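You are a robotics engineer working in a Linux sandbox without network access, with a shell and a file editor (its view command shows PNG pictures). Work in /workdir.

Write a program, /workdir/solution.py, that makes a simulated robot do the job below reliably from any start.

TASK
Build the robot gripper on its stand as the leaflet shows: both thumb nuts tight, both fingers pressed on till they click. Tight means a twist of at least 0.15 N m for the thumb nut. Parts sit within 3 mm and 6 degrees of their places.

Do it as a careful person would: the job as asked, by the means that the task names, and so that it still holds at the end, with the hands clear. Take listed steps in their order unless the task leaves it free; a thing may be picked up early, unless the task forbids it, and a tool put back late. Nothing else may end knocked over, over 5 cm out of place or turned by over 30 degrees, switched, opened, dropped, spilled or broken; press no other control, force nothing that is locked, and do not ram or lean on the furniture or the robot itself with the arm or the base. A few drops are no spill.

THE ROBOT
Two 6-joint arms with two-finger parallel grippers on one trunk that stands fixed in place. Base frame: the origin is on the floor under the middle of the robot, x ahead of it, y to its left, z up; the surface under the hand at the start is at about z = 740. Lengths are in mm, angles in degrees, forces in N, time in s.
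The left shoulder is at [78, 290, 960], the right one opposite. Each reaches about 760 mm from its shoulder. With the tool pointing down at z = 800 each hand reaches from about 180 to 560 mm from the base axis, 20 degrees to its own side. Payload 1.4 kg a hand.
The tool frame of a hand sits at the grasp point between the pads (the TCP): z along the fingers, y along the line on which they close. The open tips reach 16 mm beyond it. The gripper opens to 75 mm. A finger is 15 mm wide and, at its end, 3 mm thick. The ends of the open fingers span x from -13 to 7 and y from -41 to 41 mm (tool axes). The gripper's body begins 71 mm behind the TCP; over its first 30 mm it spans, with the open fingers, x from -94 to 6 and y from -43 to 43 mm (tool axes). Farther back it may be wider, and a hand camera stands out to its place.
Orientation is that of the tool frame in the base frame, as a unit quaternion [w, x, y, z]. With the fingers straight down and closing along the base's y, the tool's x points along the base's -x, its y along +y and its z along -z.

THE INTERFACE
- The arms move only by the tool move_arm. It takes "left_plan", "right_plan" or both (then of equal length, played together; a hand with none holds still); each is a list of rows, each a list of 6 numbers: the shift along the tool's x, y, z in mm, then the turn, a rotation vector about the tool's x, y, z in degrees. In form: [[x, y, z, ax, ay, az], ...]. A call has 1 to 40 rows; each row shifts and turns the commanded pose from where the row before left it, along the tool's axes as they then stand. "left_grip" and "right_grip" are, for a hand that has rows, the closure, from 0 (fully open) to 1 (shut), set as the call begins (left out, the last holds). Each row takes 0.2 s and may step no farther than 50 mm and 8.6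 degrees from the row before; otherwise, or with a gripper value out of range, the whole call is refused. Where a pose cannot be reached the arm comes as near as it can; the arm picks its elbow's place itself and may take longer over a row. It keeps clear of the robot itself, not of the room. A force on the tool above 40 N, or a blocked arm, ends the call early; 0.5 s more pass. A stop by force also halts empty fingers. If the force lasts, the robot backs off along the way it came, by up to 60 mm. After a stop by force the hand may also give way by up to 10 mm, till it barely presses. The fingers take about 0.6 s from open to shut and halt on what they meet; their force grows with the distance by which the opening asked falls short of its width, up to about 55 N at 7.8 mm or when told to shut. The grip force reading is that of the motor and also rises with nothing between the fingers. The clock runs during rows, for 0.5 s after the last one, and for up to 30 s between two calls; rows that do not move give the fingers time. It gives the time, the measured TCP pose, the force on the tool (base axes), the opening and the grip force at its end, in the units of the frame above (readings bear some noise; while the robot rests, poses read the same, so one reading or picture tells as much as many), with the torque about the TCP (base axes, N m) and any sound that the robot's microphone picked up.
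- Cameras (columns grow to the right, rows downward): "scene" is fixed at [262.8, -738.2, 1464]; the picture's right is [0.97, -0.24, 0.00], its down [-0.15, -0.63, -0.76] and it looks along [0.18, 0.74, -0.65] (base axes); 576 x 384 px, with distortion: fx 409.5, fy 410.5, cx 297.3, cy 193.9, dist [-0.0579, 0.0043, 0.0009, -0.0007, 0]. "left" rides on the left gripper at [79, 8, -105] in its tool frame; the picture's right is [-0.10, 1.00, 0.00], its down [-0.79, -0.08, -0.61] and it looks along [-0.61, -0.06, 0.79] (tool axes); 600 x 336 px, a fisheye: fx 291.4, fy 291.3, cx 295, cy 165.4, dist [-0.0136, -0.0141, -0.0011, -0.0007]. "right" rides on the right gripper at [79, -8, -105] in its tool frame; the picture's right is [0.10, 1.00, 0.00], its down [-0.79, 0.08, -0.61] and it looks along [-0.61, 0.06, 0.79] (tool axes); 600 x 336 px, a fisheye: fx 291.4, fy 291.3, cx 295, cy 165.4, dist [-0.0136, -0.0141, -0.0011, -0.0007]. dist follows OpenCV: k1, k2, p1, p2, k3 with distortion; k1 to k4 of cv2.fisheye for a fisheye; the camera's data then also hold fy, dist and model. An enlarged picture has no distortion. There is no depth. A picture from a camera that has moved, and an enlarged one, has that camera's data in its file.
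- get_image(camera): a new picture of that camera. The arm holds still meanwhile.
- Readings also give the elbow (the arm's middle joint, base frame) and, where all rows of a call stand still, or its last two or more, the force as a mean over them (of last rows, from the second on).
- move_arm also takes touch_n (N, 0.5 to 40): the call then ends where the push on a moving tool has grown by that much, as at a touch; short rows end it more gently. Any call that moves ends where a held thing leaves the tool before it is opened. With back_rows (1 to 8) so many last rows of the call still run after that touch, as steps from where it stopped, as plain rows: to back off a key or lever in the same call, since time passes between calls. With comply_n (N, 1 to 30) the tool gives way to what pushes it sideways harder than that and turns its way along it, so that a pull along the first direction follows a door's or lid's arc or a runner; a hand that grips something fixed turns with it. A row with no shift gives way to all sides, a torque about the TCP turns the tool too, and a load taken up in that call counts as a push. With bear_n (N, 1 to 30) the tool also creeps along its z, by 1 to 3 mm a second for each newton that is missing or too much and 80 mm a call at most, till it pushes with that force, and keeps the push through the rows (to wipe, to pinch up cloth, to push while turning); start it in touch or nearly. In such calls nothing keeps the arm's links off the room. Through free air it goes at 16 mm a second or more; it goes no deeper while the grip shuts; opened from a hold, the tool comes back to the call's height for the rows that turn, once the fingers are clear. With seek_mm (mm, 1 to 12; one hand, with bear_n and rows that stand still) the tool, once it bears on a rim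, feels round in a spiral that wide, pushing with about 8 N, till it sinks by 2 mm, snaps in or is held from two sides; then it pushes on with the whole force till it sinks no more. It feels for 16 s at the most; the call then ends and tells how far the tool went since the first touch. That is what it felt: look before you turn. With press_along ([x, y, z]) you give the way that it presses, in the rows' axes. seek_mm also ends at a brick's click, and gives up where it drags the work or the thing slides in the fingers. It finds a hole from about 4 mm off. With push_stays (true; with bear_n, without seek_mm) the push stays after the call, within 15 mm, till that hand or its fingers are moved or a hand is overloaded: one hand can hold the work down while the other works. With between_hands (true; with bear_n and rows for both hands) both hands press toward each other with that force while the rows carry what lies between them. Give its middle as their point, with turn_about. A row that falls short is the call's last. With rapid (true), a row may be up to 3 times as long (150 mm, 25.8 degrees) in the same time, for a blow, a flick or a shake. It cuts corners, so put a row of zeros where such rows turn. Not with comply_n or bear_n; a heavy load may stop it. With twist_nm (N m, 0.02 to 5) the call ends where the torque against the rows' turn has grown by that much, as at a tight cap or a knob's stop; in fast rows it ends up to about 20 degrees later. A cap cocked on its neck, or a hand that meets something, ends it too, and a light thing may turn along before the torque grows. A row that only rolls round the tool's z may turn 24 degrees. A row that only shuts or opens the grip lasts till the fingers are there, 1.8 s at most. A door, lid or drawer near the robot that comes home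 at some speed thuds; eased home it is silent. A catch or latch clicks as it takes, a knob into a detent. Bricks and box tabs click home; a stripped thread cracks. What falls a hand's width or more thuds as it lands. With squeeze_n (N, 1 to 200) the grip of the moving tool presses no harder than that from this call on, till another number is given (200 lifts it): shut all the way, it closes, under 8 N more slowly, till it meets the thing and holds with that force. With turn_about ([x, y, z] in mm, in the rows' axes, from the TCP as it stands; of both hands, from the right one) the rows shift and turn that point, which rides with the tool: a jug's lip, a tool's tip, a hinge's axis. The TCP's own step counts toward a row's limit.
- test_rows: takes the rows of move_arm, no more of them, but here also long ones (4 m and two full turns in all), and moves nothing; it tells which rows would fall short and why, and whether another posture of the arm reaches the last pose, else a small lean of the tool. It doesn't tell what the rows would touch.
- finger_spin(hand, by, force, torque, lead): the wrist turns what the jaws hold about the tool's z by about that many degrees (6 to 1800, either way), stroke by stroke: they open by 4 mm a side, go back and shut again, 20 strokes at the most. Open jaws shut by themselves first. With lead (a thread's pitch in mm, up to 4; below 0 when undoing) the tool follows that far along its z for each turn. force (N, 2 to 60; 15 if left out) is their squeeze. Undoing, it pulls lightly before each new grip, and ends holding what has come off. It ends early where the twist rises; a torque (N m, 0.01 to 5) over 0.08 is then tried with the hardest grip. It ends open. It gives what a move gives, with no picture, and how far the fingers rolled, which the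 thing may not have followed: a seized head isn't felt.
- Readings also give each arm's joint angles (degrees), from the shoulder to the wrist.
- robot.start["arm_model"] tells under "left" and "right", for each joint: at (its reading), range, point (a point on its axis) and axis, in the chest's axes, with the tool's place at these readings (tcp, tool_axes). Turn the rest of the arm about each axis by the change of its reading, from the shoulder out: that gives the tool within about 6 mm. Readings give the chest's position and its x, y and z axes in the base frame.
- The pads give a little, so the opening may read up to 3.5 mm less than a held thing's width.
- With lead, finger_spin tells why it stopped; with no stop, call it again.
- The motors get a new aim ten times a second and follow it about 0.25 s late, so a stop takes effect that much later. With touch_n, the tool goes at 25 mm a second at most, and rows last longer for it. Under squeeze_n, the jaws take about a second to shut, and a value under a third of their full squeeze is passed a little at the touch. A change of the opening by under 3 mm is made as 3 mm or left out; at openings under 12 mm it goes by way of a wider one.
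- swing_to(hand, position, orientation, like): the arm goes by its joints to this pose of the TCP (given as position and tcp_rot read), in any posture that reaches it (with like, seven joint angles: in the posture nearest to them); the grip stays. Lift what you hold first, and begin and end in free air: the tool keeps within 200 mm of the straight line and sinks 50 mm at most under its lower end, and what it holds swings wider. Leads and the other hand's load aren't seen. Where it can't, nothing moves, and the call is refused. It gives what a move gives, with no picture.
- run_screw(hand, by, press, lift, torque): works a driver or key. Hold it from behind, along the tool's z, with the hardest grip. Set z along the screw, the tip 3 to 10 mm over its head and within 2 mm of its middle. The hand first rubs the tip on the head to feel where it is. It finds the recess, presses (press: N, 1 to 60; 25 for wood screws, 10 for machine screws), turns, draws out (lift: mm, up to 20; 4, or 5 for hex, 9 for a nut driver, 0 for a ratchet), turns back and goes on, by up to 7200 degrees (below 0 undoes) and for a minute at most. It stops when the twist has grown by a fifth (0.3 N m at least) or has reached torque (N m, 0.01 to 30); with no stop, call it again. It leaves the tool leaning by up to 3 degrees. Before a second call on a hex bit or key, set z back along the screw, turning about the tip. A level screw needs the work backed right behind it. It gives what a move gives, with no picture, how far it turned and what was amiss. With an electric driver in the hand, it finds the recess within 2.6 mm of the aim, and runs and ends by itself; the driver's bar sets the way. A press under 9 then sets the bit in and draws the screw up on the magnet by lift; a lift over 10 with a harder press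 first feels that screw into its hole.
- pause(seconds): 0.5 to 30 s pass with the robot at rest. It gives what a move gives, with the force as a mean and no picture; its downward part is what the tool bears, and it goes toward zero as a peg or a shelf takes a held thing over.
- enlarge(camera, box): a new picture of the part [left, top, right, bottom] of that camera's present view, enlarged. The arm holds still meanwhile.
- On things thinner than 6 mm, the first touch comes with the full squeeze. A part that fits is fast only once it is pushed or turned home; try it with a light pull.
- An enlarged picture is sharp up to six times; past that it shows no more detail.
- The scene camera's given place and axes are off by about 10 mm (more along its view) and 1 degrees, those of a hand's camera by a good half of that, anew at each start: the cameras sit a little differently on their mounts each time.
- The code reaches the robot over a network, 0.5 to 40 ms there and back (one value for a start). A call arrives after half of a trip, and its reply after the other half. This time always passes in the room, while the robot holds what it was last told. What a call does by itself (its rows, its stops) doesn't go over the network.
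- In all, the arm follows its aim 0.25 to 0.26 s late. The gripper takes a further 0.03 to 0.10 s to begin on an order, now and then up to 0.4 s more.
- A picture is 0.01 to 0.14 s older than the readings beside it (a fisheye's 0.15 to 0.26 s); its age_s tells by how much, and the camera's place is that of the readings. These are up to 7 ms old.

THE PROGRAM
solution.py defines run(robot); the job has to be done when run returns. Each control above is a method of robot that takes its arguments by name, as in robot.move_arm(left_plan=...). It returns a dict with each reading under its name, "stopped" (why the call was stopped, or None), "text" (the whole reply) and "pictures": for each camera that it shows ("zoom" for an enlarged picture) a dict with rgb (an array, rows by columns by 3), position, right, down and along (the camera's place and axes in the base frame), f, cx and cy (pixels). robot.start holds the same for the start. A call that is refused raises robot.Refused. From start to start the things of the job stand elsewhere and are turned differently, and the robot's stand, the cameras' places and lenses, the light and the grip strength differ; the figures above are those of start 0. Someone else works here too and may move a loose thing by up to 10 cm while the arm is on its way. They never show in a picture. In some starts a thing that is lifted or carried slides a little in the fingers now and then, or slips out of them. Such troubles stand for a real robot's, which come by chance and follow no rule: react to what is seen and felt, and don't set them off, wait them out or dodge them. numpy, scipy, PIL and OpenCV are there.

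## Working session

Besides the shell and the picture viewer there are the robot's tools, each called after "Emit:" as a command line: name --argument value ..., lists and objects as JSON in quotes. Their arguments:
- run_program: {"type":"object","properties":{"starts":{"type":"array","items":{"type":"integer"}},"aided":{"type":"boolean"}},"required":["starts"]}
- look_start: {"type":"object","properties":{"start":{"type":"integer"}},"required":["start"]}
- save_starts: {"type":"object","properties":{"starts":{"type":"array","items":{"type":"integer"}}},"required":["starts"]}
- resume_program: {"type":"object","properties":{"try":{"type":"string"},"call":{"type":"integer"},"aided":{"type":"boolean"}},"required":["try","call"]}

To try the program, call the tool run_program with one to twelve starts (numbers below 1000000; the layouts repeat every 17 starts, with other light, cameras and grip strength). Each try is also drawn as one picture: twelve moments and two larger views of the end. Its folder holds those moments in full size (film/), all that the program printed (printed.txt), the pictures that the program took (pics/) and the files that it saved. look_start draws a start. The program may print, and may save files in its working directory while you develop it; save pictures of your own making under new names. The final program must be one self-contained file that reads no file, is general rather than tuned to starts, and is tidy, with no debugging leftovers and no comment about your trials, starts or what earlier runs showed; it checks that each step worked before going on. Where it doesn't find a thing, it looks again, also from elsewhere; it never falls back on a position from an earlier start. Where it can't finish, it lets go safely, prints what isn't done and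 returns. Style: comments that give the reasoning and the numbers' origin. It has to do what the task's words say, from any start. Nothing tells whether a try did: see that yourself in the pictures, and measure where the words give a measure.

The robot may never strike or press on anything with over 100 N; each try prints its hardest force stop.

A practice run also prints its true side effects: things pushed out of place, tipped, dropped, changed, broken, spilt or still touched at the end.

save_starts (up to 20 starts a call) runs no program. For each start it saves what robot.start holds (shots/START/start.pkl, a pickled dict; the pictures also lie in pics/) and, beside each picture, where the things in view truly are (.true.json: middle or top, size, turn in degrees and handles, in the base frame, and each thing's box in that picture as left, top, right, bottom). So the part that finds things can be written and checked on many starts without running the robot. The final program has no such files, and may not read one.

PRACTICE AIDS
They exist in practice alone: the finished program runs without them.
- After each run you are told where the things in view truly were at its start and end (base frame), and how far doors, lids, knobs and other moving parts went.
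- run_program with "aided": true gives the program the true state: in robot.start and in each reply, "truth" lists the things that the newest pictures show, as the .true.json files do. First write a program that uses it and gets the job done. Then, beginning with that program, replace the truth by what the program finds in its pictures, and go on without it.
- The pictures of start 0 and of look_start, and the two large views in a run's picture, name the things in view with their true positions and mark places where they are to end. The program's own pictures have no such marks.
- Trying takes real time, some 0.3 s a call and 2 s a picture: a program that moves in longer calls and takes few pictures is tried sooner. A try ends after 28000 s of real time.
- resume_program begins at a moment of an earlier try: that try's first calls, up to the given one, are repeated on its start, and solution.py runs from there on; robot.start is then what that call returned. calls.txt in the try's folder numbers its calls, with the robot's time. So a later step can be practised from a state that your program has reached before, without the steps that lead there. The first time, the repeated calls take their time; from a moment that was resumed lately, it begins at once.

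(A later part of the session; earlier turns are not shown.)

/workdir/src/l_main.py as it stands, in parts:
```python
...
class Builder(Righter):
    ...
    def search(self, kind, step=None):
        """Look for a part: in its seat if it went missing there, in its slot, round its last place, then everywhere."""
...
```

Emit:
run_program --starts '[216,217,218,219,220,221,222,223,224,226,231,232]'

```text
start 216: the program ran to its end; ended at 1595 s after 1118 calls; force stops 0; side effects: none; picture: runs/057_start216/film.png
truly, at the start (base frame, mm): gear motor middle [343.0, 122.0, 769.0], turned 170.0 degrees; driver board middle [534.0, 125.0, 764.0], turned -78.0 degrees; capacitor middle [387.0, 20.0, 755.0], turned -151.0 degrees; gripper shell middle [228.0, 153.0, 763.0], turned 113.0 degrees; guide deck middle [311.0, -24.0, 748.0], turned -104.0 degrees; brass pinion middle [500.0, -124.0, 750.0], turned 87.0 degrees; slotted cover middle [439.0, -422.0, 761.0], turned -60.0 degrees; toothed rack middle [474.0, 229.0, 757.0], turned -143.0 degrees; finger pad middle [323.0, -256.0, 753.0], turned 153.0 degrees; toothed rack middle [289.0, 393.0, 757.0], turned -51.0 degrees; finger pad middle [291.0, -576.0, 753.0], turned -149.0 degrees; camera mast middle [545.0, 76.0, 776.0], turned -78.0 degrees; wrist camera middle [202.0, -247.0, 752.0], turned 176.0 degrees; thumb nut middle [283.0, -202.0, 749.0], turned -54.0 degrees; gripper finger middle [266.0, -372.0, 748.0], turned 161.0 degrees; thumb nut middle [528.0, 12.0, 749.0], turned -4.0 degrees
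truly, at the end (base frame, mm): gear motor middle [414.0, -95.0, 808.0], turned 113.0 degrees; driver board middle [415.0, -62.0, 797.0], turned -90.0 degrees; capacitor middle [415.0, -128.0, 794.0], turned 105.0 degrees; gripper shell middle [415.0, -95.0, 799.0], turned 90.0 degrees; guide deck middle [414.0, -96.0, 830.0], turned -90.0 degrees; brass pinion middle [414.0, -95.0, 838.0], turned 71.0 degrees; slotted cover middle [415.0, -96.0, 841.0], turned 90.0 degrees; toothed rack middle [397.0, -77.0, 845.0], turned -90.0 degrees; finger pad middle [416.0, -72.0, 906.0], turned 91.0 degrees; toothed rack middle [432.0, -113.0, 845.0], turned 90.0 degrees; finger pad middle [414.0, -117.0, 906.0], turned -90.0 degrees; camera mast middle [357.0, -95.0, 802.0], turned -90.0 degrees; wrist camera middle [357.0, -94.0, 835.0], turned -90.0 degrees; thumb nut middle [415.0, -156.0, 853.0], turned -105.0 degrees; gripper finger middle [422.0, -118.0, 882.0], turned 90.0 degrees; thumb nut middle [415.0, -34.0, 853.0], turned -141.0 degrees
The gripper is built.

start 217: the program ran to its end; ended at 1464 s after 1092 calls; force stops 0; side effects: none; picture: runs/057_start217/film.png
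truly, at the start (base frame, mm): gear motor middle [544.0, 286.0, 769.0], turned 50.0 degrees; driver board middle [560.0, 220.0, 764.0], turned -83.0 degrees; capacitor middle [367.0, -196.0, 755.0], turned -118.0 degrees; gripper shell middle [693.0, 307.0, 763.0], turned 30.0 degrees; guide deck middle [397.0, 423.0, 748.0], turned 130.0 degrees; brass pinion middle [310.0, 91.0, 750.0], turned 128.0 degrees; slotted cover middle [562.0, -366.0, 761.0], turned -94.0 degrees; toothed rack middle [434.0, 194.0, 757.0], turned 108.0 degrees; finger pad middle [554.0, -219.0, 753.0], turned 108.0 degrees; toothed rack middle [381.0, 14.0, 757.0], turned 120.0 degrees; finger pad middle [437.0, -151.0, 753.0], turned -1.0 degrees; camera mast middle [566.0, 170.0, 776.0], turned -83.0 degrees; wrist camera middle [324.0, -395.0, 752.0], turned 44.0 degrees; thumb nut middle [627.0, 161.0, 749.0], turned -110.0 degrees; gripper finger middle [639.0, -17.0, 748.0], turned 83.0 degrees; thumb nut middle [495.0, -168.0, 749.0], turned 104.0 degrees
truly, at the end (base frame, mm): capacitor middle [515.0, -27.0, 794.0], turned 16.0 degrees; gripper shell middle [515.0, 4.0, 799.0], turned -90.0 degrees; guide deck middle [515.0, 5.0, 830.0], turned 90.0 degrees; brass pinion middle [515.0, 5.0, 838.0], turned 77.0 degrees; slotted cover middle [516.0, 5.0, 841.0], turned 90.0 degrees; toothed rack middle [532.0, -11.0, 845.0], turned 91.0 degrees; finger pad middle [515.0, 26.0, 906.0], turned 91.0 degrees; toothed rack middle [497.0, 21.0, 845.0], turned -89.0 degrees; finger pad middle [513.0, -17.0, 906.0], turned 90.0 degrees; camera mast middle [457.0, 5.0, 802.0], turned -90.0 degrees; wrist camera middle [457.0, 6.0, 835.0], turned 89.0 degrees; thumb nut middle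 [515.0, 66.0, 853.0], turned 98.0 degrees; gripper finger middle [522.0, -16.0, 882.0], turned 91.0 degrees; thumb nut middle [515.0, -56.0, 853.0], turned 55.0 degrees; gripper finger middle [507.0, 26.0, 882.0], turned -89.0 degrees; cover rest middle [562.0, -366.0, 749.0], turned -94.0 degrees
The gripper is built.

start 218: the program ran to its end; ended at 1506 s after 1099 calls; force stops 0; side effects: none; picture: runs/057_start218/film.png
truly, at the start (base frame, mm): gear motor middle [420.0, 471.0, 769.0], turned 151.0 degrees; driver board middle [437.0, 257.0, 764.0], turned -87.0 degrees; capacitor middle [218.0, 189.0, 755.0], turned -11.0 degrees; gripper shell middle [641.0, 329.0, 763.0], turned -77.0 degrees; guide deck middle [343.0, 278.0, 748.0], turned -92.0 degrees; brass pinion middle [284.0, 191.0, 750.0], turned 177.0 degrees; slotted cover middle [512.0, -283.0, 761.0], turned -83.0 degrees; toothed rack middle [436.0, 371.0, 757.0], turned 168.0 degrees; finger pad middle [356.0, -122.0, 753.0], turned 78.0 degrees; toothed rack middle [245.0, 455.0, 757.0], turned -117.0 degrees; finger pad middle [379.0, -176.0, 753.0], turned -155.0 degrees; camera mast middle [440.0, 206.0, 776.0], turned -87.0 degrees; wrist camera middle [554.0, -157.0, 752.0], turned 74.0 degrees; thumb nut middle [437.0, -242.0, 749.0], turned -135.0 degrees; gripper finger middle [332.0, 123.0, 748.0], turned -103.0 degrees; thumb nut middle [361.0, -252.0, 749.0], turned 76.0 degrees
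truly, at the end (base frame, mm): gear motor middle [464.0, 55.0, 808.0], turned 58.0 degrees; driver board middle [466.0, 86.0, 797.0], turned -90.0 degrees; capacitor middle [465.0, 24.0, 794.0], turned -71.0 degrees; gripper shell middle [465.0, 55.0, 799.0], turned -90.0 degrees; guide deck middle [464.0, 54.0, 830.0], turned 90.0 degrees; brass pinion middle [465.0, 55.0, 838.0], turned -170.0 degrees; slotted cover middle [465.0, 54.0, 841.0], turned 90.0 degrees; toothed rack middle [447.0, 72.0, 845.0], turned -89.0 degrees; finger pad middle [465.0, 77.0, 906.0], turned 91.0 degrees; toothed rack middle [482.0, 38.0, 845.0], turned 89.0 degrees; finger pad middle [464.0, 33.0, 906.0], turned -91.0 degrees; camera mast middle [408.0, 55.0, 802.0], turned -90.0 degrees; wrist camera middle [408.0, 54.0, 835.0], turned 90.0 degrees; thumb nut middle [465.0, 116.0, 853.0], turned -136.0 degrees; gripper finger middle [457.0, 77.0, 882.0], turned -89.0 degrees; thumb nut middle [465.0, -6.0, 853.0], turned -18.0 degrees
The gripper is built.

start 219: the program ran to its end; ended at 1720 s after 1299 calls; force stops 0; side effects: none; picture: runs/057_start219/film.png
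truly, at the start (base frame, mm): gear motor middle [338.0, 61.0, 769.0], turned -108.0 degrees; driver board middle [517.0, 169.0, 764.0], turned -88.0 degrees; capacitor middle [318.0, 338.0, 755.0], turned 132.0 degrees; gripper shell middle [543.0, 342.0, 763.0], turned 0.0 degrees; guide deck middle [405.0, 290.0, 748.0], turned -78.0 degrees; brass pinion middle [428.0, -94.0, 750.0], turned 116.0 degrees; slotted cover middle [546.0, -436.0, 761.0], turned -104.0 degrees; toothed rack middle [367.0, 157.0, 757.0], turned -139.0 degrees; finger pad middle [501.0, -267.0, 753.0], turned -170.0 degrees; toothed rack middle [447.0, 99.0, 757.0], turned 105.0 degrees; finger pad middle [397.0, -371.0, 753.0], turned 2.0 degrees; camera mast middle [519.0, 118.0, 776.0], turned -88.0 degrees; wrist camera middle [349.0, -52.0, 752.0], turned -124.0 degrees; thumb nut middle [467.0, -382.0, 749.0], turned 100.0 degrees; gripper finger middle [604.0, -85.0, 748.0], turned 143.0 degrees; thumb nut middle [513.0, -206.0, 749.0], turned 129.0 degrees
truly, at the end (base frame, mm): gear motor middle [514.0, -45.0, 808.0], turned -150.0 degrees; driver board middle [515.0, -14.0, 797.0], turned -90.0 degrees; capacitor middle [515.0, -76.0, 794.0], turned 147.0 degrees; gripper shell middle [515.0, -45.0, 799.0], turned -90.0 degrees; guide deck middle [514.0, -45.0, 830.0], turned -90.0 degrees; brass pinion middle [514.0, -45.0, 838.0], turned 78.0 degrees; slotted cover middle [515.0, -44.0, 841.0], turned -89.0 degrees; toothed rack middle [532.0, -62.0, 845.0], turned 91.0 degrees; finger pad middle [516.0, -23.0, 906.0], turned -89.0 degrees; toothed rack middle [497.0, -29.0, 845.0], turned -90.0 degrees; finger pad middle [513.0, -68.0, 906.0], turned 91.0 degrees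; camera mast middle [457.0, -45.0, 802.0], turned -91.0 degrees; wrist camera middle [457.0, -45.0, 835.0], turned -94.0 degrees; thumb nut middle [515.0, -106.0, 853.0], turned -36.0 degrees; gripper finger middle [522.0, -68.0, 882.0], turned 91.0 degrees; thumb nut middle [515.0, 16.0, 853.0], turned 83.0 degrees
The gripper is built.

start 220: the program ran to its end; ended at 1316 s after 970 calls; force stops 0; side effects: none; picture: runs/057_start220/film.png
truly, at the start (base frame, mm): gear motor middle [352.0, 159.0, 769.0], turned -125.0 degrees; driver board middle [485.0, 135.0, 764.0], turned -55.0 degrees; capacitor middle [290.0, -96.0, 755.0], turned 31.0 degrees; gripper shell middle [680.0, 278.0, 763.0], turned 31.0 degrees; guide deck middle [430.0, 393.0, 748.0], turned 57.0 degrees; brass pinion middle [402.0, 262.0, 750.0], turned -2.0 degrees; slotted cover middle [585.0, -417.0, 761.0], turned -94.0 degrees; toothed rack middle [250.0, 155.0, 757.0], turned 84.0 degrees; finger pad middle [407.0, -463.0, 753.0], turned -107.0 degrees; toothed rack middle [251.0, 331.0, 757.0], turned -92.0 degrees; finger pad middle [256.0, -52.0, 753.0], turned -48.0 degrees; camera mast middle [514.0, 94.0, 776.0], turned -55.0 degrees; wrist camera middle [269.0, -383.0, 752.0], turned 169.0 degrees; thumb nut middle [475.0, -360.0, 749.0], turned -92.0 degrees; gripper finger middle [375.0, -39.0, 748.0], turned 45.0 degrees; thumb nut middle [335.0, -511.0, 749.0], turned 141.0 degrees
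truly, at the end (base frame, mm): gear motor middle [465.0, -44.0, 808.0], turned 144.0 degrees; driver board middle [466.0, -12.0, 797.0], turned -90.0 degrees; capacitor middle [465.0, -77.0, 794.0], turned -104.0 degrees; gripper shell middle [465.0, -45.0, 799.0], turned -90.0 degrees; guide deck middle [465.0, -45.0, 830.0], turned -90.0 degrees; brass pinion middle [465.0, -44.0, 838.0], turned -46.0 degrees; slotted cover middle [466.0, -45.0, 841.0], turned 90.0 degrees; toothed rack middle [448.0, -29.0, 845.0], turned -90.0 degrees; finger pad middle [464.0, -66.0, 906.0], turned -91.0 degrees; toothed rack middle [482.0, -62.0, 845.0], turned 90.0 degrees; finger pad middle [467.0, -24.0, 906.0], turned 89.0 degrees; camera mast middle [408.0, -45.0, 802.0], turned -90.0 degrees; wrist camera middle [407.0, -45.0, 835.0], turned -90.0 degrees; thumb nut middle [465.0, 16.0, 853.0], turned -76.0 degrees; gripper finger middle [458.0, -24.0, 882.0], turned -91.0 degrees; thumb nut middle [465.0, -106.0, 853.0], turned 83.0 degrees
The gripper is built.

start 221: the program ran to its end; ended at 572 s after 415 calls; force stops 0; side effects: none; picture: runs/057_start221/film.png
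truly, at the start (base frame, mm): gear motor middle [417.0, 171.0, 769.0], turned 158.0 degrees; driver board middle [565.0, 219.0, 764.0], turned -102.0 degrees; capacitor middle [284.0, 62.0, 755.0], turned 88.0 degrees; gripper shell middle [556.0, 348.0, 763.0], turned -17.0 degrees; guide deck middle [418.0, 301.0, 748.0], turned -78.0 degrees; brass pinion middle [418.0, -31.0, 750.0], turned -167.0 degrees; slotted cover middle [624.0, -335.0, 761.0], turned -89.0 degrees; toothed rack middle [631.0, 443.0, 757.0], turned -6.0 degrees; finger pad middle [425.0, -357.0, 753.0], turned 33.0 degrees; toothed rack middle [429.0, 489.0, 757.0], turned 157.0 degrees; finger pad middle [348.0, -51.0, 753.0], turned -125.0 degrees; camera mast middle [554.0, 169.0, 776.0], turned -102.0 degrees; wrist camera middle [491.0, -240.0, 752.0], turned -38.0 degrees; thumb nut middle [552.0, -122.0, 749.0], turned -80.0 degrees; gripper finger middle [426.0, 48.0, 748.0], turned -168.0 degrees; thumb nut middle [421.0, -221.0, 749.0], turned -147.0 degrees
truly, at the end (base frame, mm): gear motor middle [515.0, 6.0, 808.0], turned 111.0 degrees; driver board middle [526.0, 34.0, 795.0], turned -90.0 degrees; capacitor middle [515.0, -26.0, 794.0], turned 27.0 degrees; gripper shell middle [556.0, 348.0, 763.0], turned -17.0 degrees; guide deck middle [418.0, 301.0, 748.0], turned -78.0 degrees; brass pinion middle [418.0, -31.0, 750.0], turned -167.0 degrees; slotted cover middle [624.0, -335.0, 761.0], turned -89.0 degrees; toothed rack middle [631.0, 443.0, 757.0], turned -6.0 degrees; finger pad middle [425.0, -357.0, 753.0], turned 33.0 degrees; toothed rack middle [429.0, 489.0, 757.0], turned 157.0 degrees; finger pad middle [348.0, -51.0, 753.0], turned -125.0 degrees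; camera mast middle [554.0, 169.0, 776.0], turned -100.0 degrees; wrist camera middle [491.0, -240.0, 752.0], turned -38.0 degrees; thumb nut middle [552.0, -122.0, 749.0], turned -80.0 degrees; gripper finger middle [426.0, 48.0, 748.0], turned -168.0 degrees; thumb nut middle [421.0, -221.0, 749.0], turned -147.0 degrees
Stopped: the driver board is nowhere to be seen
Not done: driver board, shell, deck, pinion, rack, rack, cover, thumb nut, thumb nut, finger, finger, finger pad, finger pad, mast, camera

start 222: the program ran to its end; ended at 1404 s after 1065 calls; force stops 0; side effects: none; picture: runs/057_start222/film.png
truly, at the start (base frame, mm): gear motor middle [286.0, -205.0, 769.0], turned 149.0 degrees; driver board middle [474.0, 117.0, 764.0], turned -113.0 degrees; capacitor middle [356.0, -200.0, 755.0], turned 72.0 degrees; gripper shell middle [661.0, 236.0, 763.0], turned 7.0 degrees; guide deck middle [268.0, 281.0, 748.0], turned 2.0 degrees; brass pinion middle [225.0, -96.0, 750.0], turned 13.0 degrees; slotted cover middle [545.0, -455.0, 761.0], turned -69.0 degrees; toothed rack middle [358.0, 434.0, 757.0], turned 41.0 degrees; finger pad middle [298.0, -129.0, 753.0], turned -1.0 degrees; toothed rack middle [248.0, 124.0, 757.0], turned 175.0 degrees; finger pad middle [344.0, -266.0, 753.0], turned -142.0 degrees; camera mast middle [454.0, 70.0, 776.0], turned -113.0 degrees; wrist camera middle [340.0, -511.0, 752.0], turned -135.0 degrees; thumb nut middle [535.0, -106.0, 749.0], turned -179.0 degrees; gripper finger middle [267.0, -302.0, 748.0], turned 178.0 degrees; thumb nut middle [479.0, -85.0, 749.0], turned 47.0 degrees
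truly, at the end (base frame, mm): gear motor middle [414.0, -95.0, 808.0], turned 61.0 degrees; capacitor middle [415.0, -127.0, 794.0], turned -139.0 degrees; gripper shell middle [416.0, -95.0, 799.0], turned -90.0 degrees; guide deck middle [415.0, -94.0, 830.0], turned -91.0 degrees; brass pinion middle [415.0, -95.0, 838.0], turned 121.0 degrees; slotted cover middle [414.0, -94.0, 841.0], turned 90.0 degrees; toothed rack middle [432.0, -112.0, 845.0], turned 89.0 degrees; finger pad middle [416.0, -73.0, 906.0], turned -89.0 degrees; toothed rack middle [397.0, -78.0, 845.0], turned -91.0 degrees; finger pad middle [415.0, -118.0, 906.0], turned -90.0 degrees; camera mast middle [357.0, -95.0, 802.0], turned -90.0 degrees; wrist camera middle [357.0, -95.0, 835.0], turned -90.0 degrees; thumb nut middle [415.0, -156.0, 853.0], turned -151.0 degrees; gripper finger middle [423.0, -117.0, 882.0], turned 91.0 degrees; thumb nut middle [415.0, -34.0, 853.0], turned -12.0 degrees; gripper finger middle [407.0, -73.0, 882.0], turned -89.0 degrees
The gripper is built.

start 223: the program ran to its end; ended at 1635 s after 1078 calls; force stops 0; side effects: none; picture: runs/057_start223/film.png
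truly, at the start (base frame, mm): gear motor middle [595.0, 271.0, 769.0], turned 105.0 degrees; driver board middle [529.0, 191.0, 764.0], turned -59.0 degrees; capacitor middle [256.0, 274.0, 755.0], turned -142.0 degrees; gripper shell middle [657.0, 392.0, 763.0], turned 38.0 degrees; guide deck middle [453.0, 376.0, 748.0], turned -144.0 degrees; brass pinion middle [388.0, 498.0, 750.0], turned 158.0 degrees; slotted cover middle [597.0, -281.0, 761.0], turned -89.0 degrees; toothed rack middle [401.0, 237.0, 757.0], turned -44.0 degrees; finger pad middle [529.0, -234.0, 753.0], turned 1.0 degrees; toothed rack middle [550.0, 18.0, 757.0], turned -67.0 degrees; finger pad middle [312.0, 10.0, 753.0], turned -53.0 degrees; camera mast middle [555.0, 147.0, 776.0], turned -59.0 degrees; wrist camera middle [281.0, -115.0, 752.0], turned -83.0 degrees; thumb nut middle [420.0, -174.0, 749.0], turned -60.0 degrees; gripper finger middle [268.0, 188.0, 748.0], turned -139.0 degrees; thumb nut middle [405.0, -53.0, 749.0], turned -75.0 degrees
truly, at the end (base frame, mm): gear motor middle [464.0, 55.0, 808.0], turned 28.0 degrees; driver board middle [465.0, 86.0, 797.0], turned -90.0 degrees; capacitor middle [464.0, 23.0, 794.0], turned -171.0 degrees; gripper shell middle [465.0, 55.0, 799.0], turned -90.0 degrees; guide deck middle [464.0, 54.0, 830.0], turned 90.0 degrees; brass pinion middle [464.0, 55.0, 838.0], turned 24.0 degrees; slotted cover middle [464.0, 55.0, 841.0], turned -90.0 degrees; toothed rack middle [447.0, 72.0, 845.0], turned -90.0 degrees; finger pad middle [464.0, 35.0, 906.0], turned -90.0 degrees; toothed rack middle [481.0, 40.0, 845.0], turned 90.0 degrees; finger pad middle [465.0, 77.0, 906.0], turned -90.0 degrees; camera mast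 middle [407.0, 55.0, 802.0], turned -90.0 degrees; wrist camera middle [407.0, 55.0, 835.0], turned -90.0 degrees; thumb nut middle [465.0, -6.0, 853.0], turned -104.0 degrees; gripper finger middle [457.0, 77.0, 882.0], turned -90.0 degrees; thumb nut middle [465.0, 116.0, 853.0], turned -115.0 degrees
The gripper is built.

start 224: the program ran to its end; ended at 1594 s after 1231 calls; force stops 0; side effects: none; picture: runs/057_start224/film.png
truly, at the start (base frame, mm): gear motor middle [369.0, -59.0, 769.0], turned 110.0 degrees; driver board middle [584.0, 126.0, 764.0], turned -92.0 degrees; capacitor middle [434.0, 42.0, 755.0], turned 116.0 degrees; gripper shell middle [603.0, 268.0, 763.0], turned 163.0 degrees; guide deck middle [407.0, 335.0, 748.0], turned -100.0 degrees; brass pinion middle [323.0, -3.0, 750.0], turned -84.0 degrees; slotted cover middle [574.0, -423.0, 761.0], turned -86.0 degrees; toothed rack middle [276.0, 412.0, 757.0], turned 167.0 degrees; finger pad middle [358.0, -349.0, 753.0], turned 140.0 degrees; toothed rack middle [447.0, 161.0, 757.0], turned 41.0 degrees; finger pad middle [295.0, -214.0, 753.0], turned 109.0 degrees; camera mast middle [582.0, 75.0, 776.0], turned -92.0 degrees; wrist camera middle [336.0, 154.0, 752.0], turned 19.0 degrees; thumb nut middle [542.0, -313.0, 749.0], turned 29.0 degrees; gripper finger middle [304.0, -142.0, 748.0], turned -125.0 degrees; thumb nut middle [265.0, -392.0, 749.0], turned -136.0 degrees
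truly, at the end (base frame, mm): gear motor middle [465.0, -45.0, 808.0], turned 51.0 degrees; driver board middle [466.0, -12.0, 797.0], turned -90.0 degrees; capacitor middle [465.0, -77.0, 794.0], turned -126.0 degrees; gripper shell middle [465.0, -45.0, 799.0], turned 90.0 degrees; guide deck middle [466.0, -45.0, 830.0], turned 90.0 degrees; brass pinion middle [465.0, -45.0, 838.0], turned -61.0 degrees; slotted cover middle [465.0, -46.0, 841.0], turned 90.0 degrees; toothed rack middle [483.0, -61.0, 845.0], turned 90.0 degrees; finger pad middle [465.0, -66.0, 906.0], turned 90.0 degrees; toothed rack middle [448.0, -28.0, 845.0], turned -90.0 degrees; finger pad middle [466.0, -23.0, 906.0], turned 90.0 degrees; camera mast middle [407.0, -45.0, 802.0], turned -90.0 degrees; wrist camera middle [407.0, -46.0, 835.0], turned 90.0 degrees; thumb nut middle [465.0, 16.0, 853.0], turned -14.0 degrees; gripper finger middle [473.0, -66.0, 882.0], turned 90.0 degrees; thumb nut middle [465.0, -106.0, 853.0], turned 176.0 degrees
The gripper is built.

start 226: the program ran to its end; ended at 413 s after 275 calls; force stops 0; side effects: none; picture: runs/057_start226/film.png
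truly, at the start (base frame, mm): gear motor middle [244.0, 161.0, 769.0], turned 76.0 degrees; driver board middle [555.0, 206.0, 764.0], turned -61.0 degrees; capacitor middle [448.0, 449.0, 755.0], turned 139.0 degrees; gripper shell middle [458.0, 331.0, 763.0], turned -160.0 degrees; guide deck middle [329.0, 498.0, 748.0], turned 99.0 degrees; brass pinion middle [244.0, 324.0, 750.0], turned -100.0 degrees; slotted cover middle [433.0, -214.0, 761.0], turned -107.0 degrees; toothed rack middle [255.0, 259.0, 757.0], turned 136.0 degrees; finger pad middle [349.0, -208.0, 753.0], turned 48.0 degrees; toothed rack middle [313.0, 37.0, 757.0], turned 75.0 degrees; finger pad middle [702.0, -257.0, 753.0], turned 99.0 degrees; camera mast middle [580.0, 162.0, 776.0], turned -61.0 degrees; wrist camera middle [531.0, -176.0, 752.0], turned 69.0 degrees; thumb nut middle [417.0, 244.0, 749.0], turned -29.0 degrees; gripper finger middle [372.0, -29.0, 748.0], turned -85.0 degrees; thumb nut middle [493.0, -68.0, 749.0], turned 116.0 degrees
truly, at the end (base frame, mm): gear motor middle [466.0, 55.0, 808.0], turned -163.0 degrees; driver board middle [465.0, 87.0, 797.0], turned -91.0 degrees; capacitor middle [464.0, 23.0, 794.0], turned 45.0 degrees; gripper shell middle [465.0, 55.0, 799.0], turned 90.0 degrees; guide deck middle [237.0, 486.0, 748.0], turned 99.0 degrees; brass pinion middle [244.0, 324.0, 750.0], turned -100.0 degrees; slotted cover middle [433.0, -214.0, 761.0], turned -107.0 degrees; toothed rack middle [255.0, 259.0, 757.0], turned 136.0 degrees; finger pad middle [349.0, -208.0, 753.0], turned 48.0 degrees; toothed rack middle [313.0, 37.0, 757.0], turned 75.0 degrees; finger pad middle [702.0, -257.0, 753.0], turned 99.0 degrees; camera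 mast middle [579.0, 162.0, 776.0], turned -61.0 degrees; wrist camera middle [531.0, -176.0, 752.0], turned 69.0 degrees; thumb nut middle [417.0, 244.0, 749.0], turned -29.0 degrees; gripper finger middle [372.0, -29.0, 748.0], turned -85.0 degrees; thumb nut middle [493.0, -68.0, 749.0], turned 116.0 degrees
Stopped: no grip brings the deck to its place
Not done: deck, pinion, rack, rack, cover, thumb nut, thumb nut, finger, finger, finger pad, finger pad, mast, camera

start 231: the program ran to its end; ended at 1566 s after 1200 calls; force stops 0; side effects: none; picture: runs/057_start231/film.png
truly, at the start (base frame, mm): gear motor middle [358.0, -232.0, 769.0], turned -120.0 degrees; driver board middle [549.0, 171.0, 764.0], turned -87.0 degrees; capacitor middle [326.0, 110.0, 755.0], turned -106.0 degrees; gripper shell middle [542.0, 272.0, 763.0], turned 34.0 degrees; guide deck middle [321.0, 278.0, 748.0], turned 111.0 degrees; brass pinion middle [282.0, 39.0, 750.0], turned -92.0 degrees; slotted cover middle [519.0, -314.0, 761.0], turned -73.0 degrees; toothed rack middle [416.0, 99.0, 757.0], turned -89.0 degrees; finger pad middle [350.0, -371.0, 753.0], turned 30.0 degrees; toothed rack middle [557.0, -59.0, 757.0], turned 98.0 degrees; finger pad middle [554.0, -453.0, 753.0], turned -90.0 degrees; camera mast middle [551.0, 120.0, 776.0], turned -87.0 degrees; wrist camera middle [272.0, -429.0, 752.0], turned 126.0 degrees; thumb nut middle [414.0, -339.0, 749.0], turned -4.0 degrees; gripper finger middle [251.0, -350.0, 748.0], turned 13.0 degrees; thumb nut middle [297.0, -153.0, 749.0], turned -134.0 degrees
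truly, at the end (base frame, mm): gear motor middle [465.0, -45.0, 808.0], turned 161.0 degrees; capacitor middle [465.0, -77.0, 794.0], turned 28.0 degrees; gripper shell middle [465.0, -46.0, 799.0], turned -90.0 degrees; guide deck middle [465.0, -46.0, 830.0], turned 90.0 degrees; brass pinion middle [465.0, -45.0, 838.0], turned -15.0 degrees; slotted cover middle [465.0, -45.0, 841.0], turned 90.0 degrees; toothed rack middle [448.0, -29.0, 845.0], turned -91.0 degrees; finger pad middle [466.0, -24.0, 906.0], turned 91.0 degrees; toothed rack middle [483.0, -62.0, 845.0], turned 90.0 degrees; finger pad middle [465.0, -68.0, 906.0], turned -89.0 degrees; camera mast middle [407.0, -45.0, 802.0], turned -89.0 degrees; wrist camera middle [407.0, -45.0, 835.0], turned -89.0 degrees; thumb nut middle [465.0, -106.0, 853.0], turned -131.0 degrees; gripper finger middle [473.0, -68.0, 882.0], turned 92.0 degrees; thumb nut middle [465.0, 16.0, 853.0], turned 129.0 degrees; gripper finger middle [458.0, -24.0, 882.0], turned -90.0 degrees
The gripper is built.

start 232: the program ran to its end; ended at 1388 s after 1020 calls; force stops 0; side effects: none; picture: runs/057_start232/film.png
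truly, at the start (base frame, mm): gear motor middle [598.0, -2.0, 769.0], turned 13.0 degrees; driver board middle [441.0, 155.0, 764.0], turned -55.0 degrees; capacitor middle [334.0, -194.0, 755.0], turned 166.0 degrees; gripper shell middle [453.0, 411.0, 763.0], turned 120.0 degrees; guide deck middle [324.0, 385.0, 748.0], turned 93.0 degrees; brass pinion middle [550.0, 37.0, 750.0], turned 106.0 degrees; slotted cover middle [413.0, -333.0, 761.0], turned -76.0 degrees; toothed rack middle [239.0, 357.0, 757.0], turned -135.0 degrees; finger pad middle [255.0, -247.0, 753.0], turned 41.0 degrees; toothed rack middle [294.0, 203.0, 757.0], turned -113.0 degrees; finger pad middle [540.0, -103.0, 753.0], turned -167.0 degrees; camera mast middle [470.0, 113.0, 776.0], turned -55.0 degrees; wrist camera middle [307.0, -78.0, 752.0], turned -116.0 degrees; thumb nut middle [361.0, -67.0, 749.0], turned -178.0 degrees; gripper finger middle [532.0, -176.0, 748.0], turned 166.0 degrees; thumb nut middle [518.0, -29.0, 749.0], turned 74.0 degrees
truly, at the end (base frame, mm): gear motor middle [465.0, -44.0, 808.0], turned -62.0 degrees; driver board middle [464.0, -14.0, 797.0], turned -90.0 degrees; capacitor middle [465.0, -77.0, 794.0], turned 76.0 degrees; gripper shell middle [465.0, -46.0, 799.0], turned 90.0 degrees; guide deck middle [465.0, -45.0, 830.0], turned -90.0 degrees; brass pinion middle [465.0, -44.0, 838.0], turned 59.0 degrees; slotted cover middle [464.0, -45.0, 841.0], turned 90.0 degrees; toothed rack middle [482.0, -61.0, 845.0], turned 90.0 degrees; finger pad middle [464.0, -66.0, 906.0], turned -90.0 degrees; toothed rack middle [448.0, -29.0, 845.0], turned -90.0 degrees; finger pad middle [465.0, -24.0, 906.0], turned -89.0 degrees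; camera mast middle [407.0, -44.0, 802.0], turned -90.0 degrees; wrist camera middle [407.0, -45.0, 835.0], turned -89.0 degrees; thumb nut middle [465.0, 16.0, 853.0], turned 137.0 degrees; gripper finger middle [457.0, -24.0, 882.0], turned -89.0 degrees; thumb nut middle [465.0, -106.0, 853.0], turned -51.0 degrees
The gripper is built.
```

```bash
cd /workdir; python - <<'EOF'
import cv2,glob,numpy as np,re
def mont(run,lo,hi,out,n=30):
    fs=sorted(glob.glob('runs/%s/pics/*_zoom.png'%run),key=lambda f:int(re.search(r'(\d+)_zoom',f).group(1)))
    sel=[f for f in fs if lo<=int(re.search(r'(\d+)_zoom',f).group(1))<=hi]
    print(len(sel))
    sel=sel[::max(1,-(-len(sel)//n))]
    ims=[]
    for f in sel:
        im=cv2.imread(f); im=cv2.resize(im,(300,300)); im=(255*(im/255.)**0.7).astype(np.uint8); cv2.putText(im,f.split('/')[-1][:-9],(5,20),0,0.7,(0,0,255),2); ims.append(im)
    while len(ims)%6: ims.append(np.zeros_like(ims[0]))
    cv2.imwrite(out,np.vstack([np.hstack(ims[i:i+6]) for i in range(0,len(ims),6)]))
mont('057_start221',185,290,'tmp/m.png')
EOF
sed -n 170,300p runs/057_start221/calls.txt | awk '{printf "%s:%s:%s ",$1,$2,substr($4,1,4)}'
```

```text
46
170:257.5:move 171:258.4:move 172:258.4:enla 173:258.4:enla 174:260.1:move 175:261.2:move 176:262.3:move 177:263.4:move 178:263.5:enla 179:263.5:enla 180:265.2:move 181:266.5:move 182:267.6:move 183:267.6:enla 184:267.7:enla 185:269.4:move 186:271.2:move 187:272.1:move 188:272.1:enla 189:272.1:enla 190:273.4:move 191:274.5:move 192:276.1:move 193:276.1:enla 194:276.1:enla 195:279.4:move 196:279.4:enla 197:281.9:move 198:281.9:enla 199:281.9:enla 200:284.3:move 201:284.3:enla 202:287.7:move 203:287.8:enla 204:287.8:enla 205:290.3:move 206:290.3:enla 207:293.1:move 208:293.1:enla 209:293.2:enla 210:296.3:move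 211:296.4:enla 212:298.8:move 213:298.8:enla 214:301.3:move 215:301.3:enla 216:305.1:move 217:307.4:move 218:307.4:enla 219:309.9:move 220:310.0:enla 221:312.6:move 222:312.7:enla 223:314.9:move 224:315.0:enla 225:317.2:move 226:317.3:enla 227:320.2:move 228:320.2:enla 229:323.2:move 230:323.2:enla 231:326.0:move 232:326.0:enla 233:329.5:move 234:329.5:enla 235:332.3:move 236:332.3:enla 237:335.3:move 238:335.4:enla 239:338.5:move 240:338.5:enla 241:341.8:move 242:341.8:enla 243:344.6:move 244:344.6:enla 245:347.4:move 246:347.4:enla 247:349.8:move 248:349.9:enla 249:352.3:move 250:352.3:enla 251:354.9:move 252:354.9:enla 253:357.5:move 254:357.5:enla 255:360.2:move 256:360.3:enla 257:363.3:move 258:363.3:enla 259:365.8:move 260:365.9:enla 261:367.8:move 262:367.8:enla 263:370.5:move 264:370.5:enla 265:372.4:move 266:372.5:enla 267:374.6:move 268:374.6:enla 269:376.5:move 270:376.5:enla 271:379.0:move 272:379.1:enla 273:380.8:move 274:380.9:enla 275:382.9:move 276:382.9:enla 277:387.7:move 278:387.7:enla 279:390.3:move 280:390.3:enla 281:392.3:move 282:392.3:enla 283:394.3:move 284:394.3:enla 285:396.8:move 286:396.8:enla 287:399.4:move 288:399.4:enla 289:404.7:move 290:406.7:move 291:406.7:enla 292:410.7:move 293:410.8:enla 294:413.5:move 295:413.5:enla 296:415.6:move 297:415.6:enla 298:417.8:move 299:417.8:enla 300:421.4:move 
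```

View /workdir/tmp/m.png

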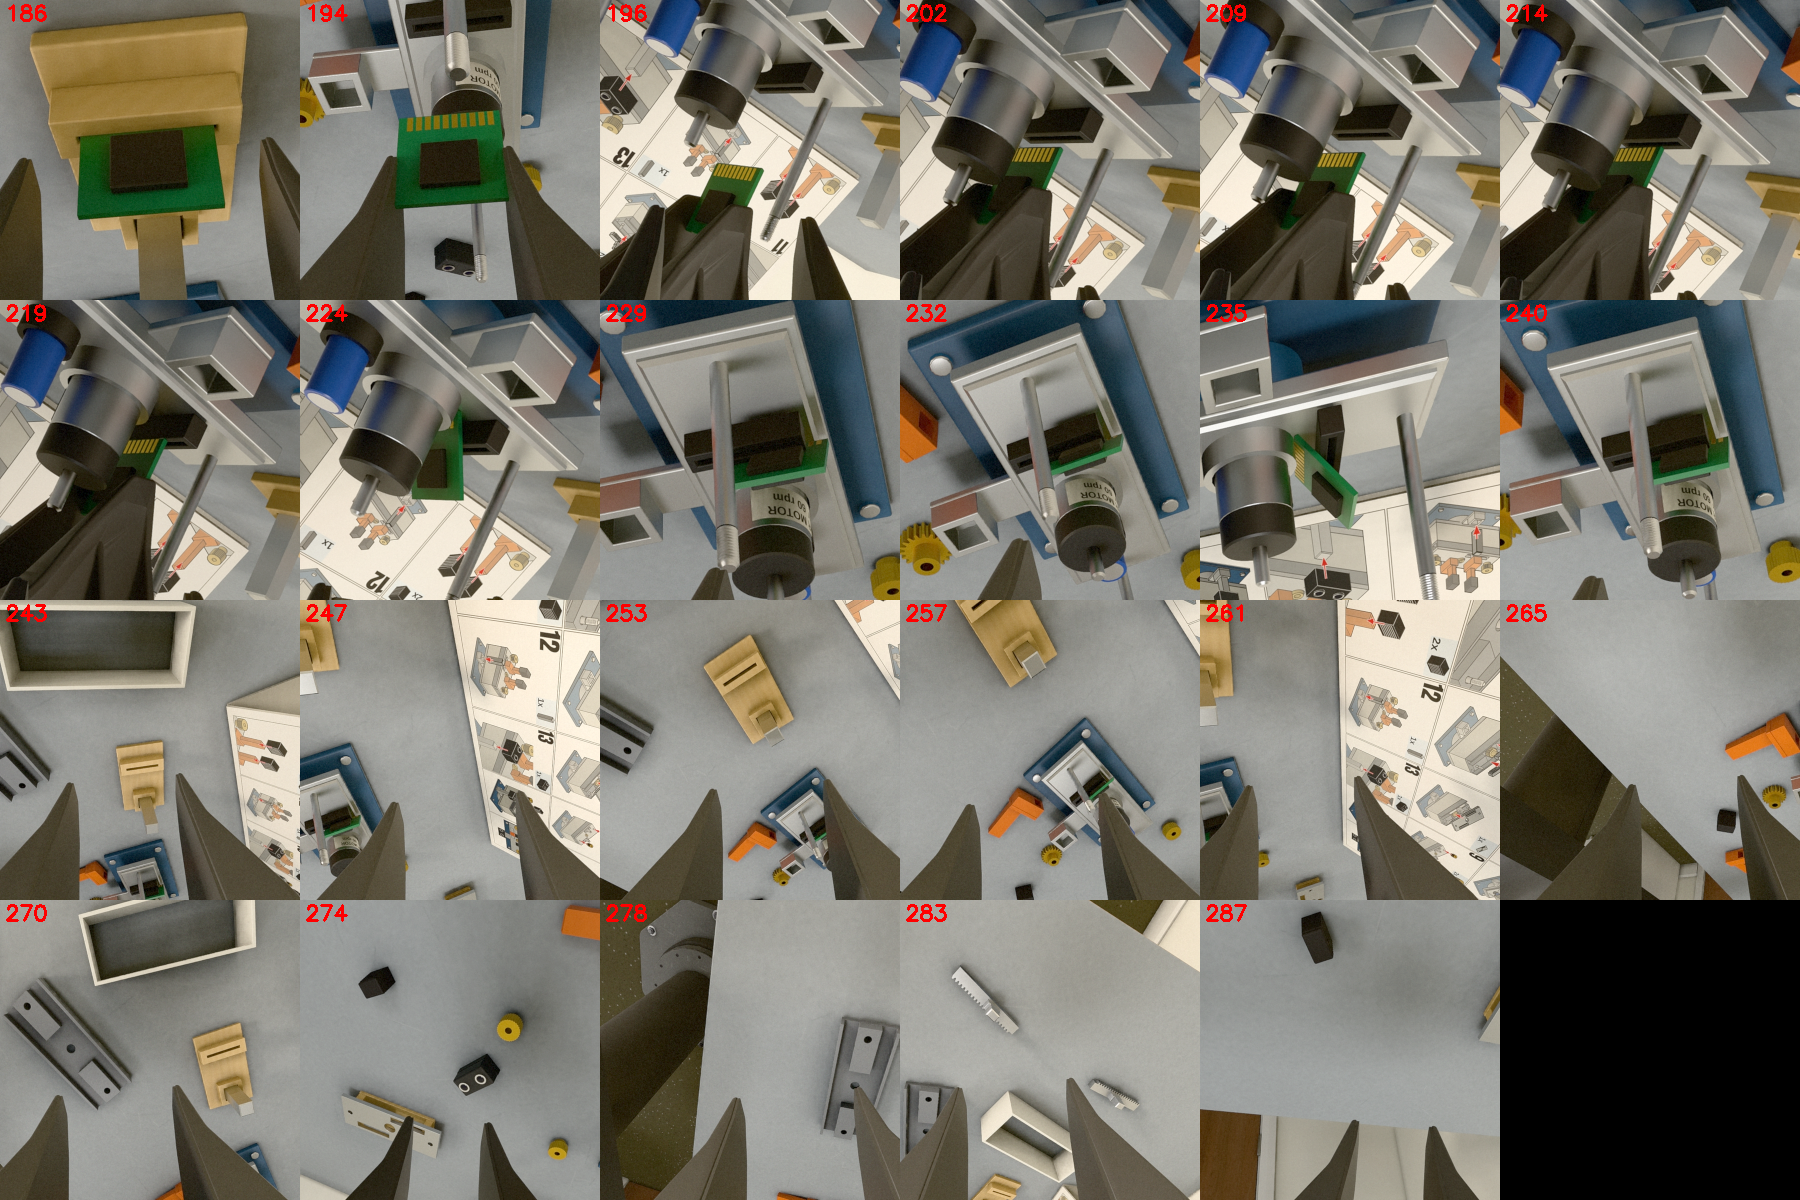

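```bash
cd /workdir && cat > dev/pz2.py <<'EOF'
"""montage of a run's own pictures: pz2.py RUN lo hi [size] [cols]"""
import cv2,glob,numpy as np,re,sys
run,lo,hi=sys.argv[1],int(sys.argv[2]),int(sys.argv[3]); size=int(sys.argv[4]) if len(sys.argv)>4 else 300; cols=int(sys.argv[5]) if len(sys.argv)>5 else 6
num=lambda f:int(re.search(r'(\d+)_zoom',f).group(1))
sel=[f for f in sorted(glob.glob('/workdir/runs/%s/pics/*_zoom.png'%run),key=num) if lo<=num(f)<=hi]
sel=sel[::max(1,-(-len(sel)//30))]
ims=[]
for f in sel:
    im=cv2.imread(f); im=cv2.resize(im,(size,size),interpolation=cv2.INTER_AREA); im=(255*(im/255.)**0.7).astype(np.uint8); cv2.putText(im,str(num(f)),(5,20),0,0.7,(0,0,255),2); ims.append(im)
while len(ims)%cols: ims.append(np.zeros_like(ims[0]))
cv2.imwrite('/workdir/tmp/m.png',np.vstack([np.hstack(ims[i:i+cols]) for i in range(0,len(ims),cols)]))
EOF
python dev/pz2.py 057_start221 200 227 420 4; ls runs/057_start221/pics | grep -E '^(19|20|21|22).*png' | tr '\n' ' '; sed -n 150,200p runs/057_start221/calls.txt | awk '{printf "%s:%s:%s ",$1,$2,substr($4,1,4)}'; cat runs/057_start221/pics/219_zoom.json
```

```text
194_zoom.png 195_zoom.png 196_zoom.png 201_zoom.png 202_zoom.png 208_zoom.png 209_zoom.png 213_zoom.png 214_zoom.png 218_zoom.png 219_zoom.png 223_zoom.png 224_zoom.png 227_zoom.png 229_zoom.png 150:232.5:move 151:233.2:swin 152:233.3:enla 153:235.3:move 154:235.3:enla 155:236.6:move 156:236.6:enla 157:238.0:move 158:238.0:enla 159:240.6:move 160:242.3:move 161:242.4:enla 162:249.0:move 163:252.2:move 164:253.0:swin 165:253.0:enla 166:253.5:enla 167:253.5:enla 168:255.7:move 169:256.4:move 170:257.5:move 171:258.4:move 172:258.4:enla 173:258.4:enla 174:260.1:move 175:261.2:move 176:262.3:move 177:263.4:move 178:263.5:enla 179:263.5:enla 180:265.2:move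 181:266.5:move 182:267.6:move 183:267.6:enla 184:267.7:enla 185:269.4:move 186:271.2:move 187:272.1:move 188:272.1:enla 189:272.1:enla 190:273.4:move 191:274.5:move 192:276.1:move 193:276.1:enla 194:276.1:enla 195:279.4:move 196:279.4:enla 197:281.9:move 198:281.9:enla 199:281.9:enla 200:284.3:move {"position": [256.6, -145.2, 909.4], "right": [-0.5949, 0.6841, -0.4222], "down": [-0.1783, 0.3999, 0.8991], "along": [0.7839, 0.6101, -0.1159], "f": 1598.8, "cx": 245.5, "cy": 701.1, "age_s": 0.211}
```

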